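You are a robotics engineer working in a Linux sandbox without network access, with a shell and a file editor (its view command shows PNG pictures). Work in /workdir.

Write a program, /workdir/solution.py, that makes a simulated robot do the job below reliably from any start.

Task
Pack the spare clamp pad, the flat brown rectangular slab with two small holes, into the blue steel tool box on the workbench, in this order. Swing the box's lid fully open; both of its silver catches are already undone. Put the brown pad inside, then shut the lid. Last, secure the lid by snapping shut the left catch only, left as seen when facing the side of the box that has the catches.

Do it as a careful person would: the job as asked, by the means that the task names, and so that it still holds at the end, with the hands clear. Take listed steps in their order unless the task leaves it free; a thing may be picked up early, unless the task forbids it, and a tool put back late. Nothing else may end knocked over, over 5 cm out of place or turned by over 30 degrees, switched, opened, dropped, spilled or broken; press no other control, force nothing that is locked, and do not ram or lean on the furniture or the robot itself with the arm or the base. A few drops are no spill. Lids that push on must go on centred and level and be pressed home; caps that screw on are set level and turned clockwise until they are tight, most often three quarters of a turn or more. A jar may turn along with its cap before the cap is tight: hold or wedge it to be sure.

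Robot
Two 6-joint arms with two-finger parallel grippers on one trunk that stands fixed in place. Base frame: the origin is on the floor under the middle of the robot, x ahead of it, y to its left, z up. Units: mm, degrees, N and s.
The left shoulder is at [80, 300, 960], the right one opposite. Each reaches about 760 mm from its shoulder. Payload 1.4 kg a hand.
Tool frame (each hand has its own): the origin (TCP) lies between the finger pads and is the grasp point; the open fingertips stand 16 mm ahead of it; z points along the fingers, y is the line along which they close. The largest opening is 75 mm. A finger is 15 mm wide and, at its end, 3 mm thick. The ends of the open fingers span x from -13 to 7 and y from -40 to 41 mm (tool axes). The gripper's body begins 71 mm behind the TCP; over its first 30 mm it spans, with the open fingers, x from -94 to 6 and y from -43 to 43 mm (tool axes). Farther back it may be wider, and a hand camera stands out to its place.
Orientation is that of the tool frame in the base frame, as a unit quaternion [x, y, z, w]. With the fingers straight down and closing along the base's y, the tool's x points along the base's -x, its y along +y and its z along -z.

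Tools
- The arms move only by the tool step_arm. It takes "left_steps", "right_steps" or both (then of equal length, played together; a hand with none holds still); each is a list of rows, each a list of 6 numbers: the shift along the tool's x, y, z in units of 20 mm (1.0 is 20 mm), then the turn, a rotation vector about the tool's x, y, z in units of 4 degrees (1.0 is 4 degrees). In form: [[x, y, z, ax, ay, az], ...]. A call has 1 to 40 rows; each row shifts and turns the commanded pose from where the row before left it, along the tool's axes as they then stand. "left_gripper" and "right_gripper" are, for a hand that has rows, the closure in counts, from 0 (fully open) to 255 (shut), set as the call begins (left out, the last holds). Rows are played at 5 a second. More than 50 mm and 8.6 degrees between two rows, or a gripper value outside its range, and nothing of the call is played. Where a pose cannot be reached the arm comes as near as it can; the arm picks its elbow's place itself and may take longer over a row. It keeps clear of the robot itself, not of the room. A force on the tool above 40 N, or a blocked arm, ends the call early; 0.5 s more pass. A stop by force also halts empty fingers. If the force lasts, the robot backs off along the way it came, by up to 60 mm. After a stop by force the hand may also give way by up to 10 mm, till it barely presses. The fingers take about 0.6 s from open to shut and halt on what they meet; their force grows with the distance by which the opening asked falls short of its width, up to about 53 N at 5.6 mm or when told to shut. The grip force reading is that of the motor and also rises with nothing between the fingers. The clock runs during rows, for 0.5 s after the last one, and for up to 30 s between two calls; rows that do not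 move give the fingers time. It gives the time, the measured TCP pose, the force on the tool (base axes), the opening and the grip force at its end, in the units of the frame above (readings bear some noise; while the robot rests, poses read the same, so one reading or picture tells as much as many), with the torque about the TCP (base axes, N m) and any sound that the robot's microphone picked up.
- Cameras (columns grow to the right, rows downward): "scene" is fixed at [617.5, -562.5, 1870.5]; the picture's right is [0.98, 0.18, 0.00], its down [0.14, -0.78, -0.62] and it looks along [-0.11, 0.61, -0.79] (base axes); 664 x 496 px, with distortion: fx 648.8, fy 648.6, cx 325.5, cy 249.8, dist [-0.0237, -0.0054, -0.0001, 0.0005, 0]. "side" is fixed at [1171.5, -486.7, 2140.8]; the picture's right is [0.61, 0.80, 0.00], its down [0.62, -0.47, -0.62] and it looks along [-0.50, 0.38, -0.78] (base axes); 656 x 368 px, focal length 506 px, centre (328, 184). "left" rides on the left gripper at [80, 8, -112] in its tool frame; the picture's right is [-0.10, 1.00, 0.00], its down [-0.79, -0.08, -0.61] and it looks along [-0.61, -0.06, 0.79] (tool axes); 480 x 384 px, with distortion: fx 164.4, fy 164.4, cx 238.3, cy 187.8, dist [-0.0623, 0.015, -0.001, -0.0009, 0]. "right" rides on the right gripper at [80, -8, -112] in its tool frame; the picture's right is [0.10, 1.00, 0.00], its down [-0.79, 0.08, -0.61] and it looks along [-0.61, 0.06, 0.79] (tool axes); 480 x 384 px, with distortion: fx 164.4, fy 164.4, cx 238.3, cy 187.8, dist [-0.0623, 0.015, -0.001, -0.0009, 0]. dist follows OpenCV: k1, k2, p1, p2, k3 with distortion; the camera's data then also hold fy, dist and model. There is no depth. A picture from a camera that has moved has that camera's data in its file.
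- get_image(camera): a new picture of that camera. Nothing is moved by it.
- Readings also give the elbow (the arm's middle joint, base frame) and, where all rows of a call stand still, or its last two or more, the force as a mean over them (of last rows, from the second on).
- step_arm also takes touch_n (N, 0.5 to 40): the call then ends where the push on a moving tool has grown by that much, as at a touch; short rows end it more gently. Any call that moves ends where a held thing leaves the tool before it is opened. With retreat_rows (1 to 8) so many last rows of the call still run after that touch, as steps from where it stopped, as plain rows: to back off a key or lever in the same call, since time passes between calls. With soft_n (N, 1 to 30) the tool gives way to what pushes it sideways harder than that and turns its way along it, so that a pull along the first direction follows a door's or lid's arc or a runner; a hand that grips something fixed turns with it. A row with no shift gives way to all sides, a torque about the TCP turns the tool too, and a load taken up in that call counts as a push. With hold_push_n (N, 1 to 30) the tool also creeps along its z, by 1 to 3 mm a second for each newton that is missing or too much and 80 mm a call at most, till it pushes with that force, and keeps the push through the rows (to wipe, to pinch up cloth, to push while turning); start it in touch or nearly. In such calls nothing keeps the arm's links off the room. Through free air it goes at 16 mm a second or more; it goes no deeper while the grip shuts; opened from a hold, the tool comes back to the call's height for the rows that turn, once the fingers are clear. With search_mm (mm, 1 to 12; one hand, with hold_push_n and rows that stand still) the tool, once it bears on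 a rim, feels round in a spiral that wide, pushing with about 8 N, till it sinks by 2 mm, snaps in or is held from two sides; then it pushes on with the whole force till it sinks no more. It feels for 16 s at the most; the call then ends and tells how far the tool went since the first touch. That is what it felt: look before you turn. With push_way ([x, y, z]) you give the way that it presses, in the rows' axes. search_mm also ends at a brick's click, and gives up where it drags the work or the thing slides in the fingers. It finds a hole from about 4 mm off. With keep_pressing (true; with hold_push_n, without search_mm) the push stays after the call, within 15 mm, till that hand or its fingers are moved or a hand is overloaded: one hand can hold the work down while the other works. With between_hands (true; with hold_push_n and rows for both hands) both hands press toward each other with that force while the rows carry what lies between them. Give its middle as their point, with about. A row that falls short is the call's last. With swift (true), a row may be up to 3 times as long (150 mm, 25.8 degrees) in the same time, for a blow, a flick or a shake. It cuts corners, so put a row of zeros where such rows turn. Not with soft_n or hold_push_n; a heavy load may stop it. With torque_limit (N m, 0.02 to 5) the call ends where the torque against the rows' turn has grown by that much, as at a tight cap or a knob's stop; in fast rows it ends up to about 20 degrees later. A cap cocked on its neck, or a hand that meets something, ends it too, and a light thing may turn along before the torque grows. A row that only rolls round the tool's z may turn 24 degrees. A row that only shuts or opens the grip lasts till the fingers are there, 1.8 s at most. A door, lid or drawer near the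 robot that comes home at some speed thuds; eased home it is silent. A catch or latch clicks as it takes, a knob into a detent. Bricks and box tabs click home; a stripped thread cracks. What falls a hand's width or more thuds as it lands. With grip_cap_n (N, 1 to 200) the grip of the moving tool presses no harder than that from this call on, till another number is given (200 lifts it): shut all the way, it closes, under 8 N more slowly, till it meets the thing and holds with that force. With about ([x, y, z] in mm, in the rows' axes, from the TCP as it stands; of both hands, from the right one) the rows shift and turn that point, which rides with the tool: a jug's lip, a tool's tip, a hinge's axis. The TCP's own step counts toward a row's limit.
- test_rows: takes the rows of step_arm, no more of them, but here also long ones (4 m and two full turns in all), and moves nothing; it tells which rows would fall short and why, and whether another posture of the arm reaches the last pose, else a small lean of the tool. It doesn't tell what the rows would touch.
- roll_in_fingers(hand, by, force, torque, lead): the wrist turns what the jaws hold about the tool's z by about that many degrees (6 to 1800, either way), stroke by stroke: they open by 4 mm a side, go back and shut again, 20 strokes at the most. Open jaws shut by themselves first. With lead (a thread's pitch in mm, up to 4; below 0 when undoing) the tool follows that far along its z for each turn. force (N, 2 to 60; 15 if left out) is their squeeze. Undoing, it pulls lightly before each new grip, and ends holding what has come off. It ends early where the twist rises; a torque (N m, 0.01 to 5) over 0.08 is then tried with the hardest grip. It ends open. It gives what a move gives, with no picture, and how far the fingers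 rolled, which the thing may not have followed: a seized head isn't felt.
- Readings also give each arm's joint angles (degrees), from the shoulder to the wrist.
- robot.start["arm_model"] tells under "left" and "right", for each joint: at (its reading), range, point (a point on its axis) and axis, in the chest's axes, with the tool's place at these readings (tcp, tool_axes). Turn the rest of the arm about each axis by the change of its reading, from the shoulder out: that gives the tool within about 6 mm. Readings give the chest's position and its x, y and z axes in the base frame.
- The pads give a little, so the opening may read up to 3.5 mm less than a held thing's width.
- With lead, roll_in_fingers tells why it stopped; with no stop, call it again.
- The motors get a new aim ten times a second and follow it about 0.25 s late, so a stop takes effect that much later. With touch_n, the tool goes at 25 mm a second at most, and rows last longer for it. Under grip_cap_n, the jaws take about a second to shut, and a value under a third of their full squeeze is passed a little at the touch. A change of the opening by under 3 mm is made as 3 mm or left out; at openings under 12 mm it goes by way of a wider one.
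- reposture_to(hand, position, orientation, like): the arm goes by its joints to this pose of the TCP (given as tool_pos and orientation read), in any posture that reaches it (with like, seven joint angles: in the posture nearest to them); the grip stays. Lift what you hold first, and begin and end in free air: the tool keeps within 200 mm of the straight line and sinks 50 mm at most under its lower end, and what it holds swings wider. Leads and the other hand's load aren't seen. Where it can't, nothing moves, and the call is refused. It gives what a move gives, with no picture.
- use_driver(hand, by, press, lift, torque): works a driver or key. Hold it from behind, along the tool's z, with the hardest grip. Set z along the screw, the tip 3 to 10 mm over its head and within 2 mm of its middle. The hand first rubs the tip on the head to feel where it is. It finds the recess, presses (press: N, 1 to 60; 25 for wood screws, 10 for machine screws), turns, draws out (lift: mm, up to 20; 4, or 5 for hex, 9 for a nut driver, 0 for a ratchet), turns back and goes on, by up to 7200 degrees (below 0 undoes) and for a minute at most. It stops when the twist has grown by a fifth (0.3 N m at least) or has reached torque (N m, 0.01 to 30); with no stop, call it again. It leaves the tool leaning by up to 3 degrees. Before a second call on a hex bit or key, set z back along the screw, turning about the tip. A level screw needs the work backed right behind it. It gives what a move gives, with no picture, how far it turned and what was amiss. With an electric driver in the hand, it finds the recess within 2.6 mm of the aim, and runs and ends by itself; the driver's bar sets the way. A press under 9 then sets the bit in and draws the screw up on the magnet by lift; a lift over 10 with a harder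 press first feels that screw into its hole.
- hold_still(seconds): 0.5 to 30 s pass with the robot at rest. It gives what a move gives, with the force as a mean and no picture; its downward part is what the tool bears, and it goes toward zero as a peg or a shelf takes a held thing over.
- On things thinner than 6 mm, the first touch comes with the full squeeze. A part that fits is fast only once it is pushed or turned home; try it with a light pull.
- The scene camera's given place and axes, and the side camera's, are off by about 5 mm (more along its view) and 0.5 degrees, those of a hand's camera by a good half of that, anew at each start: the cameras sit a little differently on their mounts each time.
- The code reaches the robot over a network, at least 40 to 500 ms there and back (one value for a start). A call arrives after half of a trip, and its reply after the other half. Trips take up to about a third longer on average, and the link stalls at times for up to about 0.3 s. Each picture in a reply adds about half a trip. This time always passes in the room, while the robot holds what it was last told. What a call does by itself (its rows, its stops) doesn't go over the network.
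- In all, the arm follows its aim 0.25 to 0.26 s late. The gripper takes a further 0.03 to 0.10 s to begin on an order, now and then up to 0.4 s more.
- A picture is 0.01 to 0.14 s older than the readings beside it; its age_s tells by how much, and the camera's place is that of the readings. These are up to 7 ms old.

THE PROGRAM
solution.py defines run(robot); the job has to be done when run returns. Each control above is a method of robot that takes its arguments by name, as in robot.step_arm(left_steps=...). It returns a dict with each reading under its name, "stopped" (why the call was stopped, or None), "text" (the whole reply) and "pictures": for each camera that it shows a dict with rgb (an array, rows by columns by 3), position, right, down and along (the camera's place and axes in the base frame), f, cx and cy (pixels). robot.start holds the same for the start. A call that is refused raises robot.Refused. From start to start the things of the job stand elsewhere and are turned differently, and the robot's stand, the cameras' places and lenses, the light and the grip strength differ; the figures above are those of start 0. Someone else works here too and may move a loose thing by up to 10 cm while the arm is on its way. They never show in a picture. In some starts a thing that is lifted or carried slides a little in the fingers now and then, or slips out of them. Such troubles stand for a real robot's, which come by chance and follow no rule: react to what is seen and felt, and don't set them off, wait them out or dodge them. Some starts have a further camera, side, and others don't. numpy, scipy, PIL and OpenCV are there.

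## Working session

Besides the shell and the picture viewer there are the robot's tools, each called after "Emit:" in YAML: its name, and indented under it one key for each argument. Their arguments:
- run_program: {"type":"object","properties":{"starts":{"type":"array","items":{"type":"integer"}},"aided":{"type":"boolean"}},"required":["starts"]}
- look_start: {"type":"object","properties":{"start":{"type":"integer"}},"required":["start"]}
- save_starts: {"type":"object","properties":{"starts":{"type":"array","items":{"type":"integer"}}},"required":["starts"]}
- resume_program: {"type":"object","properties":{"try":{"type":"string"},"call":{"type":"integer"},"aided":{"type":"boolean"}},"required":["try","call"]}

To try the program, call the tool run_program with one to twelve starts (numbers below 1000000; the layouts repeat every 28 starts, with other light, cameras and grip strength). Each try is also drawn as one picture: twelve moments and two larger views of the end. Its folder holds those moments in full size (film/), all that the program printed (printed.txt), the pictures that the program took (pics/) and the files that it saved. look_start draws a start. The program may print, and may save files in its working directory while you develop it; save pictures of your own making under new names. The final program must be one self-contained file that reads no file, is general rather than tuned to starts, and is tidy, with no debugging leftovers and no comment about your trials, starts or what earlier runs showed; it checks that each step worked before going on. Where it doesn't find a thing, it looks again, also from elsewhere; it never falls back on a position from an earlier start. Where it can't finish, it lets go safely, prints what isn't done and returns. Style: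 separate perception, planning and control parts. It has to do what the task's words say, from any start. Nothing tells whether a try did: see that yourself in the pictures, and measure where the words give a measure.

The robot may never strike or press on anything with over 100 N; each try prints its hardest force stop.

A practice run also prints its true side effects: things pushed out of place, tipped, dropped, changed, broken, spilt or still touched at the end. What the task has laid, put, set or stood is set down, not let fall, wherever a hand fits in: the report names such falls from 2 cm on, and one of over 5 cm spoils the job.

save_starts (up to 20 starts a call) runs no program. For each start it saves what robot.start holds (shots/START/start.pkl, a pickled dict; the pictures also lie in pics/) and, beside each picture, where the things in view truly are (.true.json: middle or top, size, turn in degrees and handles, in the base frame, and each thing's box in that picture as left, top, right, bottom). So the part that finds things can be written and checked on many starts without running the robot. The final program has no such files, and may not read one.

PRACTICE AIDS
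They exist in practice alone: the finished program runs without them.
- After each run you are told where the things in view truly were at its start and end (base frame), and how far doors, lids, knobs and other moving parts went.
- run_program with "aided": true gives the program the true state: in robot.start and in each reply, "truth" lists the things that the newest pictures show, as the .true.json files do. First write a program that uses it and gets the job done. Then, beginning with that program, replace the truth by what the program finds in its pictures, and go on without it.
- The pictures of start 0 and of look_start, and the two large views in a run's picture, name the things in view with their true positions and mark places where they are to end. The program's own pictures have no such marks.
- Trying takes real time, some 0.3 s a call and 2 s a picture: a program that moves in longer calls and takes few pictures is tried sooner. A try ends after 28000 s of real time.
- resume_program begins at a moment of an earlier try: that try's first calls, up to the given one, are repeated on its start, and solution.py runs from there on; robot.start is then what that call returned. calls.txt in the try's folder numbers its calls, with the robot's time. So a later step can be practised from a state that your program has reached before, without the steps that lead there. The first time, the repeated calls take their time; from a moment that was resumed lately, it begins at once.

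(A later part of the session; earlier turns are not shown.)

Emit:
run_program:
  starts: [243,244,246,224,226,231]

```text
start 243: the program ran to its end; ended at 299 s after 117 calls; force stops 0; side effects: none; picture: runs/021_start243/film.png
truly, at the start (base frame, mm): tool box lid middle [655.0, 38.0, 1051.0], turned to -0.0 degrees (shut 0.0, open 100.0); spare clamp pad middle [513.0, -162.0, 909.0], turned 56.0 degrees; tool box middle [655.0, 41.0, 962.0], turned 0.0 degrees; tool box left catch middle [514.0, -65.0, 984.0], turned to 80.0 degrees (shut 0.0, open 80.0); washer middle [540.0, -360.0, 901.0], turned -90.0 degrees; washer middle [540.0, -395.0, 901.0], turned -90.0 degrees; washer middle [575.0, -360.0, 901.0], turned -90.0 degrees; washer middle [540.0, -430.0, 901.0], turned -90.0 degrees; washer middle [575.0, -395.0, 901.0], turned -90.0 degrees; right workbench drawer middle [648.0, -249.0, 778.0], slid to 0.0 (shut 0.0, open 415.0); marker pen middle [670.0, 400.0, 909.0], turned -82.0 degrees; left workbench drawer middle [648.0, 409.0, 778.0], slid to 0.0 (shut 0.0, open 415.0); bolt middle [720.0, -360.0, 909.0], turned -98.0 degrees; bolt middle [752.0, -360.0, 909.0], turned -92.0 degrees; parts scale tare button middle [574.0, 625.0, 919.0], slid to -0.0 (shut 0.0, open 2.0); sponge middle [780.0, 280.0, 916.0]
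truly, at the end (base frame, mm): tool box lid middle [655.0, 38.0, 1051.0], turned to -0.0 degrees (shut 0.0, open 100.0); spare clamp pad middle [614.0, 52.0, 912.0], turned 30.0 degrees; tool box middle [655.0, 42.0, 962.0], turned 0.0 degrees; tool box left catch middle [535.0, -65.0, 1019.0], turned to 0.0 degrees (shut 0.0, open 80.0); washer middle [540.0, -395.0, 901.0], turned -90.0 degrees; washer middle [540.0, -430.0, 901.0], turned -90.0 degrees; washer middle [540.0, -360.0, 901.0], turned -90.0 degrees; washer middle [575.0, -395.0, 901.0], turned -90.0 degrees; washer middle [575.0, -360.0, 901.0], turned -90.0 degrees; parts scale tare button middle [574.0, 625.0, 919.0], slid to -0.0 (shut 0.0, open 2.0); marker pen middle [670.0, 400.0, 909.0], turned -82.0 degrees; measuring jug middle [700.0, -520.0, 972.0], turned 110.0 degrees; bolt middle [720.0, -360.0, 909.0], turned -98.0 degrees
truly, parts that move: tool box lid turns from 0 (shut) to 100 (open) degrees: -0 at the start, -0 to 100 on the way, -0 at the end; tool box left catch turns from 0 (shut) to 80 (open) degrees: 80 at the start, -0 to 80 on the way, 0 at the end; right workbench drawer slides from 0 (shut) to 415 (open) mm: 0 at the start, 0 to 0 on the way, 0 at the end; left workbench drawer slides from 0 (shut) to 415 (open) mm: 0 at the start, 0 to 0 on the way, 0 at the end; parts scale tare button slides from 0 (shut) to 2 (open) mm: -0 at the start, -0 to -0 on the way, -0 at the end; tool box right catch turns from 0 (shut) to 80 (open) degrees: 80 at the start, 80 to 80 on the way, 80 at the end
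Done.

start 244: the program ran to its end; ended at 270 s after 117 calls; force stops 0; side effects: none; picture: runs/021_start244/film.png
truly, at the start (base frame, mm): tool box lid middle [605.0, 38.0, 1051.0], turned to -0.0 degrees (shut 0.0, open 100.0); spare clamp pad middle [466.0, -232.0, 909.0], turned 139.0 degrees; tool box middle [605.0, 41.0, 962.0], turned 0.0 degrees; tool box left catch middle [464.0, -65.0, 984.0], turned to 80.0 degrees (shut 0.0, open 80.0); washer middle [490.0, -360.0, 901.0], turned -90.0 degrees; washer middle [490.0, -395.0, 901.0], turned -90.0 degrees; washer middle [490.0, -430.0, 901.0], turned -90.0 degrees; washer middle [525.0, -360.0, 901.0], turned -90.0 degrees; washer middle [525.0, -395.0, 901.0], turned -90.0 degrees; right workbench drawer middle [598.0, -249.0, 778.0], slid to 0.0 (shut 0.0, open 415.0); left workbench drawer middle [598.0, 409.0, 778.0], slid to 0.0 (shut 0.0, open 415.0); marker pen middle [620.0, 400.0, 909.0], turned -82.0 degrees; bolt middle [670.0, -360.0, 909.0], turned -98.0 degrees; parts scale tare button middle [524.0, 625.0, 919.0], slid to -0.0 (shut 0.0, open 2.0); bolt middle [702.0, -360.0, 909.0], turned -92.0 degrees; measuring jug middle [650.0, -520.0, 972.0], turned 110.0 degrees
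truly, at the end (base frame, mm): tool box lid middle [605.0, 38.0, 1051.0], turned to -0.0 degrees (shut 0.0, open 100.0); spare clamp pad middle [606.0, 50.0, 912.0], turned -167.0 degrees; tool box middle [605.0, 41.0, 962.0], turned 0.0 degrees; tool box left catch middle [485.0, -65.0, 1019.0], turned to 0.0 degrees (shut 0.0, open 80.0); washer middle [490.0, -395.0, 901.0], turned -90.0 degrees; washer middle [490.0, -430.0, 901.0], turned -90.0 degrees; washer middle [490.0, -360.0, 901.0], turned -90.0 degrees; washer middle [525.0, -395.0, 901.0], turned -90.0 degrees; washer middle [525.0, -360.0, 901.0], turned -90.0 degrees; marker pen middle [620.0, 400.0, 909.0], turned -82.0 degrees; measuring jug middle [650.0, -520.0, 972.0], turned 110.0 degrees; bolt middle [670.0, -360.0, 909.0], turned -98.0 degrees; bolt middle [702.0, -360.0, 909.0], turned -92.0 degrees; left workbench drawer middle [598.0, 409.0, 778.0], slid to 0.0 (shut 0.0, open 415.0); parts scale middle [610.0, 680.0, 909.0], turned -90.0 degrees; right workbench drawer middle [598.0, -249.0, 778.0], slid to 0.0 (shut 0.0, open 415.0)
truly, parts that move: tool box lid turns from 0 (shut) to 100 (open) degrees: -0 at the start, -0 to 100 on the way, -0 at the end; tool box left catch turns from 0 (shut) to 80 (open) degrees: 80 at the start, -0 to 80 on the way, 0 at the end; right workbench drawer slides from 0 (shut) to 415 (open) mm: 0 at the start, 0 to 0 on the way, 0 at the end; left workbench drawer slides from 0 (shut) to 415 (open) mm: 0 at the start, 0 to 0 on the way, 0 at the end; parts scale tare button slides from 0 (shut) to 2 (open) mm: -0 at the start, -0 to -0 on the way, -0 at the end; tool box right catch turns from 0 (shut) to 80 (open) degrees: 80 at the start, 80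 to 80 on the way, 80 at the end
Done.

start 246: the program ran to its end; ended at 307 s after 137 calls; force stops 0; side effects: none; picture: runs/021_start246/film.png
truly, at the start (base frame, mm): tool box lid middle [655.0, 38.0, 1051.0], turned to -0.0 degrees (shut 0.0, open 100.0); spare clamp pad middle [526.0, -224.0, 909.0], turned 34.0 degrees; tool box middle [655.0, 41.0, 962.0], turned 0.0 degrees; tool box left catch middle [514.0, -65.0, 984.0], turned to 80.0 degrees (shut 0.0, open 80.0); washer middle [540.0, -360.0, 901.0], turned -90.0 degrees; washer middle [540.0, -395.0, 901.0], turned -90.0 degrees; washer middle [575.0, -360.0, 901.0], turned -90.0 degrees; washer middle [540.0, -430.0, 901.0], turned -90.0 degrees; washer middle [575.0, -395.0, 901.0], turned -90.0 degrees; right workbench drawer middle [648.0, -249.0, 778.0], slid to 0.0 (shut 0.0, open 415.0); marker pen middle [670.0, 400.0, 909.0], turned -82.0 degrees; left workbench drawer middle [648.0, 409.0, 778.0], slid to 0.0 (shut 0.0, open 415.0); bolt middle [720.0, -360.0, 909.0], turned -98.0 degrees; bolt middle [752.0, -360.0, 909.0], turned -92.0 degrees; parts scale tare button middle [574.0, 625.0, 919.0], slid to -0.0 (shut 0.0, open 2.0); sponge middle [780.0, 280.0, 916.0]
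truly, at the end (base frame, mm): tool box lid middle [655.0, 38.0, 1051.0], turned to -0.0 degrees (shut 0.0, open 100.0); spare clamp pad middle [677.0, 22.0, 912.0], turned -11.0 degrees; tool box middle [655.0, 42.0, 962.0], turned 0.0 degrees; tool box left catch middle [535.0, -65.0, 1019.0], turned to 0.0 degrees (shut 0.0, open 80.0); washer middle [540.0, -395.0, 901.0], turned -90.0 degrees; washer middle [540.0, -430.0, 901.0], turned -90.0 degrees; washer middle [540.0, -360.0, 901.0], turned -90.0 degrees; washer middle [575.0, -395.0, 901.0], turned -90.0 degrees; washer middle [575.0, -360.0, 901.0], turned -90.0 degrees; parts scale tare button middle [574.0, 625.0, 919.0], slid to -0.0 (shut 0.0, open 2.0); marker pen middle [670.0, 400.0, 909.0], turned -82.0 degrees; measuring jug middle [700.0, -520.0, 972.0], turned 110.0 degrees; bolt middle [720.0, -360.0, 909.0], turned -98.0 degrees; left workbench drawer middle [648.0, 409.0, 778.0], slid to 0.0 (shut 0.0, open 415.0)
truly, parts that move: tool box lid turns from 0 (shut) to 100 (open) degrees: -0 at the start, -0 to 100 on the way, -0 at the end; tool box left catch turns from 0 (shut) to 80 (open) degrees: 80 at the start, -0 to 80 on the way, 0 at the end; right workbench drawer slides from 0 (shut) to 415 (open) mm: 0 at the start, 0 to 0 on the way, 0 at the end; left workbench drawer slides from 0 (shut) to 415 (open) mm: 0 at the start, 0 to 0 on the way, 0 at the end; parts scale tare button slides from 0 (shut) to 2 (open) mm: -0 at the start, -0 to -0 on the way, -0 at the end; tool box right catch turns from 0 (shut) to 80 (open) degrees: 80 at the start, 80 to 80 on the way, 80 at the end
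Done.

start 224: the program ran to its end; ended at 272 s after 120 calls; force stops 0; side effects: none; picture: runs/021_start224/film.png
truly, at the start (base frame, mm): tool box lid middle [655.0, 38.0, 1051.0], turned to -0.0 degrees (shut 0.0, open 100.0); spare clamp pad middle [582.0, -142.0, 909.0], turned -1.0 degrees; tool box middle [655.0, 41.0, 962.0], turned 0.0 degrees; tool box left catch middle [514.0, -65.0, 984.0], turned to 80.0 degrees (shut 0.0, open 80.0); washer middle [540.0, -360.0, 901.0], turned -90.0 degrees; washer middle [540.0, -395.0, 901.0], turned -90.0 degrees; washer middle [575.0, -360.0, 901.0], turned -90.0 degrees; washer middle [540.0, -430.0, 901.0], turned -90.0 degrees; washer middle [575.0, -395.0, 901.0], turned -90.0 degrees; right workbench drawer middle [648.0, -249.0, 778.0], slid to 0.0 (shut 0.0, open 415.0); marker pen middle [670.0, 400.0, 909.0], turned -82.0 degrees; left workbench drawer middle [648.0, 409.0, 778.0], slid to 0.0 (shut 0.0, open 415.0); bolt middle [720.0, -360.0, 909.0], turned -98.0 degrees; bolt middle [752.0, -360.0, 909.0], turned -92.0 degrees; parts scale tare button middle [574.0, 625.0, 919.0], slid to -0.0 (shut 0.0, open 2.0); sponge middle [780.0, 280.0, 916.0]
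truly, at the end (base frame, mm): tool box lid middle [655.0, 38.0, 1051.0], turned to -0.0 degrees (shut 0.0, open 100.0); spare clamp pad middle [622.0, 34.0, 912.0], turned 19.0 degrees; tool box middle [655.0, 41.0, 962.0], turned 0.0 degrees; tool box left catch middle [535.0, -65.0, 1019.0], turned to 0.0 degrees (shut 0.0, open 80.0); washer middle [540.0, -395.0, 901.0], turned -90.0 degrees; washer middle [540.0, -430.0, 901.0], turned -90.0 degrees; washer middle [540.0, -360.0, 901.0], turned -90.0 degrees; washer middle [575.0, -395.0, 901.0], turned -90.0 degrees; washer middle [575.0, -360.0, 901.0], turned -90.0 degrees; parts scale tare button middle [574.0, 625.0, 919.0], slid to -0.0 (shut 0.0, open 2.0); marker pen middle [670.0, 400.0, 909.0], turned -82.0 degrees; measuring jug middle [700.0, -520.0, 972.0], turned 110.0 degrees; bolt middle [720.0, -360.0, 909.0], turned -98.0 degrees; left workbench drawer middle [648.0, 409.0, 778.0], slid to 0.0 (shut 0.0, open 415.0)
truly, parts that move: tool box lid turns from 0 (shut) to 100 (open) degrees: -0 at the start, -0 to 100 on the way, -0 at the end; tool box left catch turns from 0 (shut) to 80 (open) degrees: 80 at the start, -0 to 80 on the way, 0 at the end; right workbench drawer slides from 0 (shut) to 415 (open) mm: 0 at the start, 0 to 0 on the way, 0 at the end; left workbench drawer slides from 0 (shut) to 415 (open) mm: 0 at the start, 0 to 0 on the way, 0 at the end; parts scale tare button slides from 0 (shut) to 2 (open) mm: -0 at the start, -0 to -0 on the way, -0 at the end; tool box right catch turns from 0 (shut) to 80 (open) degrees: 80 at the start, 80 to 80 on the way, 80 at the end
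Done.

start 226: the program ran to its end; ended at 358 s after 153 calls; force stops 0; side effects: none; picture: runs/021_start226/film.png
truly, at the start (base frame, mm): tool box lid middle [655.0, 138.0, 1051.0], turned to -0.0 degrees (shut 0.0, open 100.0); spare clamp pad middle [483.0, -219.0, 909.0], turned -90.0 degrees; tool box middle [655.0, 141.0, 962.0], turned 0.0 degrees; tool box left catch middle [514.0, 35.0, 984.0], turned to 80.0 degrees (shut 0.0, open 80.0); washer middle [540.0, -295.0, 901.0], turned -90.0 degrees; washer middle [540.0, -330.0, 901.0], turned -90.0 degrees; washer middle [540.0, -260.0, 901.0], turned -90.0 degrees; washer middle [575.0, -295.0, 901.0], turned -90.0 degrees; washer middle [575.0, -260.0, 901.0], turned -90.0 degrees; right workbench drawer middle [648.0, -149.0, 778.0], slid to 0.0 (shut 0.0, open 415.0); left workbench drawer middle [648.0, 509.0, 778.0], slid to 0.0 (shut 0.0, open 415.0); marker pen middle [670.0, 500.0, 909.0], turned -82.0 degrees; bolt middle [720.0, -260.0, 909.0], turned -98.0 degrees; measuring jug middle [700.0, -420.0, 972.0], turned 110.0 degrees; bolt middle [752.0, -260.0, 909.0], turned -92.0 degrees
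truly, at the end (base frame, mm): tool box lid middle [655.0, 138.0, 1051.0], turned to -0.0 degrees (shut 0.0, open 100.0); spare clamp pad middle [663.0, 143.0, 912.0], turned 160.0 degrees; tool box middle [655.0, 142.0, 962.0], turned 0.0 degrees; tool box left catch middle [535.0, 35.0, 1019.0], turned to 0.0 degrees (shut 0.0, open 80.0); washer middle [540.0, -330.0, 901.0], turned -90.0 degrees; washer middle [540.0, -295.0, 901.0], turned -90.0 degrees; washer middle [540.0, -260.0, 901.0], turned -90.0 degrees; washer middle [575.0, -295.0, 901.0], turned -90.0 degrees; washer middle [575.0, -260.0, 901.0], turned -90.0 degrees; measuring jug middle [700.0, -420.0, 972.0], turned 110.0 degrees; marker pen middle [670.0, 500.0, 909.0], turned -82.0 degrees
truly, parts that move: tool box lid turns from 0 (shut) to 100 (open) degrees: -0 at the start, -0 to 100 on the way, -0 at the end; tool box left catch turns from 0 (shut) to 80 (open) degrees: 80 at the start, -0 to 80 on the way, 0 at the end; right workbench drawer slides from 0 (shut) to 415 (open) mm: 0 at the start, 0 to 0 on the way, 0 at the end; left workbench drawer slides from 0 (shut) to 415 (open) mm: 0 at the start, 0 to 0 on the way, 0 at the end; parts scale tare button slides from 0 (shut) to 2 (open) mm: -0 at the start, -0 to -0 on the way, -0 at the end; tool box right catch turns from 0 (shut) to 80 (open) degrees: 80 at the start, 80 to 80 on the way, 80 at the end
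Setback: the pad has slipped out of the fingers
Done.

start 231: the program ran to its end; ended at 277 s after 120 calls; force stops 0; side effects: none; picture: runs/021_start231/film.png
truly, at the start (base frame, mm): tool box lid middle [655.0, 38.0, 1051.0], turned to -0.0 degrees (shut 0.0, open 100.0); spare clamp pad middle [587.0, -255.0, 909.0], turned -9.0 degrees; tool box middle [655.0, 41.0, 962.0], turned 0.0 degrees; tool box left catch middle [514.0, -65.0, 984.0], turned to 80.0 degrees (shut 0.0, open 80.0); washer middle [540.0, -360.0, 901.0], turned -90.0 degrees; washer middle [540.0, -395.0, 901.0], turned -90.0 degrees; washer middle [575.0, -360.0, 901.0], turned -90.0 degrees; washer middle [540.0, -430.0, 901.0], turned -90.0 degrees; washer middle [575.0, -395.0, 901.0], turned -90.0 degrees; right workbench drawer middle [648.0, -249.0, 778.0], slid to 0.0 (shut 0.0, open 415.0); marker pen middle [670.0, 400.0, 909.0], turned -82.0 degrees; left workbench drawer middle [648.0, 409.0, 778.0], slid to 0.0 (shut 0.0, open 415.0); bolt middle [720.0, -360.0, 909.0], turned -98.0 degrees; bolt middle [752.0, -360.0, 909.0], turned -92.0 degrees; parts scale tare button middle [574.0, 625.0, 919.0], slid to -0.0 (shut 0.0, open 2.0); sponge middle [780.0, 280.0, 916.0]
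truly, at the end (base frame, mm): tool box lid middle [655.0, 38.0, 1051.0], turned to -0.0 degrees (shut 0.0, open 100.0); spare clamp pad middle [623.0, 36.0, 912.0], turned 21.0 degrees; tool box middle [655.0, 41.0, 962.0], turned 0.0 degrees; tool box left catch middle [535.0, -65.0, 1019.0], turned to 0.0 degrees (shut 0.0, open 80.0); washer middle [540.0, -395.0, 901.0], turned -90.0 degrees; washer middle [540.0, -430.0, 901.0], turned -90.0 degrees; washer middle [540.0, -360.0, 901.0], turned -90.0 degrees; washer middle [575.0, -395.0, 901.0], turned -90.0 degrees; washer middle [575.0, -360.0, 901.0], turned -90.0 degrees; parts scale tare button middle [574.0, 625.0, 919.0], slid to -0.0 (shut 0.0, open 2.0); marker pen middle [670.0, 400.0, 909.0], turned -82.0 degrees; measuring jug middle [700.0, -520.0, 972.0], turned 110.0 degrees; bolt middle [720.0, -360.0, 909.0], turned -98.0 degrees; left workbench drawer middle [648.0, 409.0, 778.0], slid to 0.0 (shut 0.0, open 415.0)
truly, parts that move: tool box lid turns from 0 (shut) to 100 (open) degrees: -0 at the start, -0 to 100 on the way, -0 at the end; tool box left catch turns from 0 (shut) to 80 (open) degrees: 80 at the start, -0 to 80 on the way, 0 at the end; right workbench drawer slides from 0 (shut) to 415 (open) mm: 0 at the start, 0 to 0 on the way, 0 at the end; left workbench drawer slides from 0 (shut) to 415 (open) mm: 0 at the start, 0 to 0 on the way, 0 at the end; parts scale tare button slides from 0 (shut) to 2 (open) mm: -0 at the start, -0 to -0 on the way, -0 at the end; tool box right catch turns from 0 (shut) to 80 (open) degrees: 80 at the start, 80 to 80 on the way, 80 at the end
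Done.
```

View /workdir/runs/021_start226/film.png

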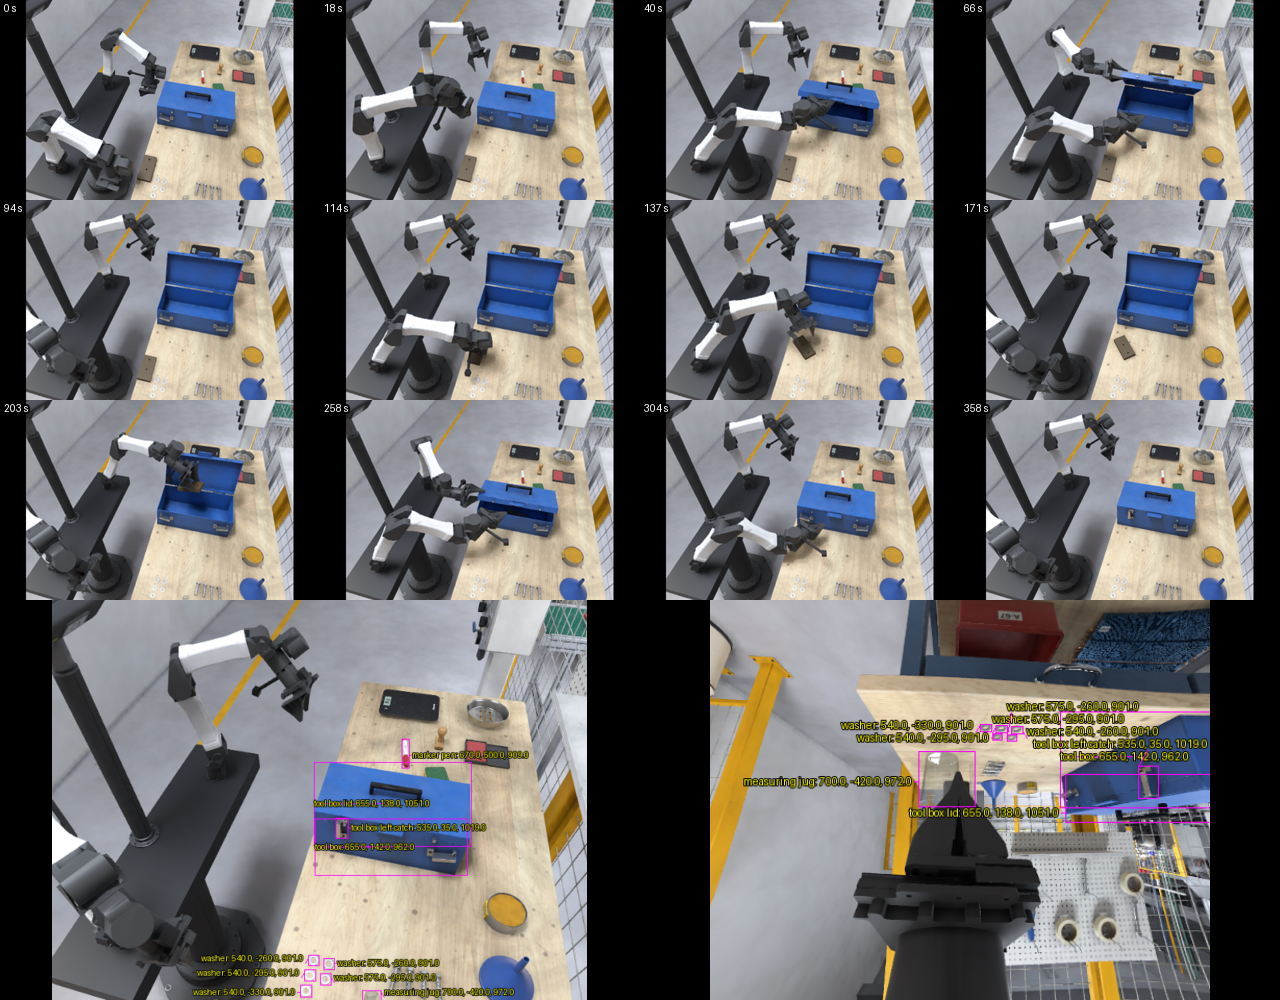

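```bash
cd /workdir && ls runs/021_start226; grep -il "thud" runs/021_*/*.txt; grep -i -o "[^.;]*\(thud\|click\)[^.;]*" runs/021_*/calls.txt | head -20; head -c 600 runs/021_start226/calls.txt
```

```text
calls.txt
film
film.png
pics
printed.txt
solution.py
1 3.4 s step_arm
2 6.9 s step_arm
3 7.0 s get_image
4 7.9 s get_image
5 12.1 s step_arm
6 12.3 s get_image
7 12.9 s get_image
8 17.7 s step_arm
9 17.9 s get_image
10 25.7 s step_arm
11 25.8 s get_image
12 27.5 s step_arm
13 29.0 s step_arm
14 30.4 s step_arm
15 32.6 s step_arm
16 34.1 s step_arm
17 39.5 s step_arm
18 42.0 s step_arm
19 49.5 s step_arm
20 49.6 s get_image
21 51.3 s step_arm
22 52.8 s step_arm
23 55.0 s step_arm
24 56.6 s step_arm
25 58.6 s step_arm
26 60.9 s step_arm
27 63.9 s step_arm
28 66.3 s step_arm
29 68.8 s step_arm
30 71.2 s step_arm
31 73.1 s step_arm
32 74.7 s step_ar
```

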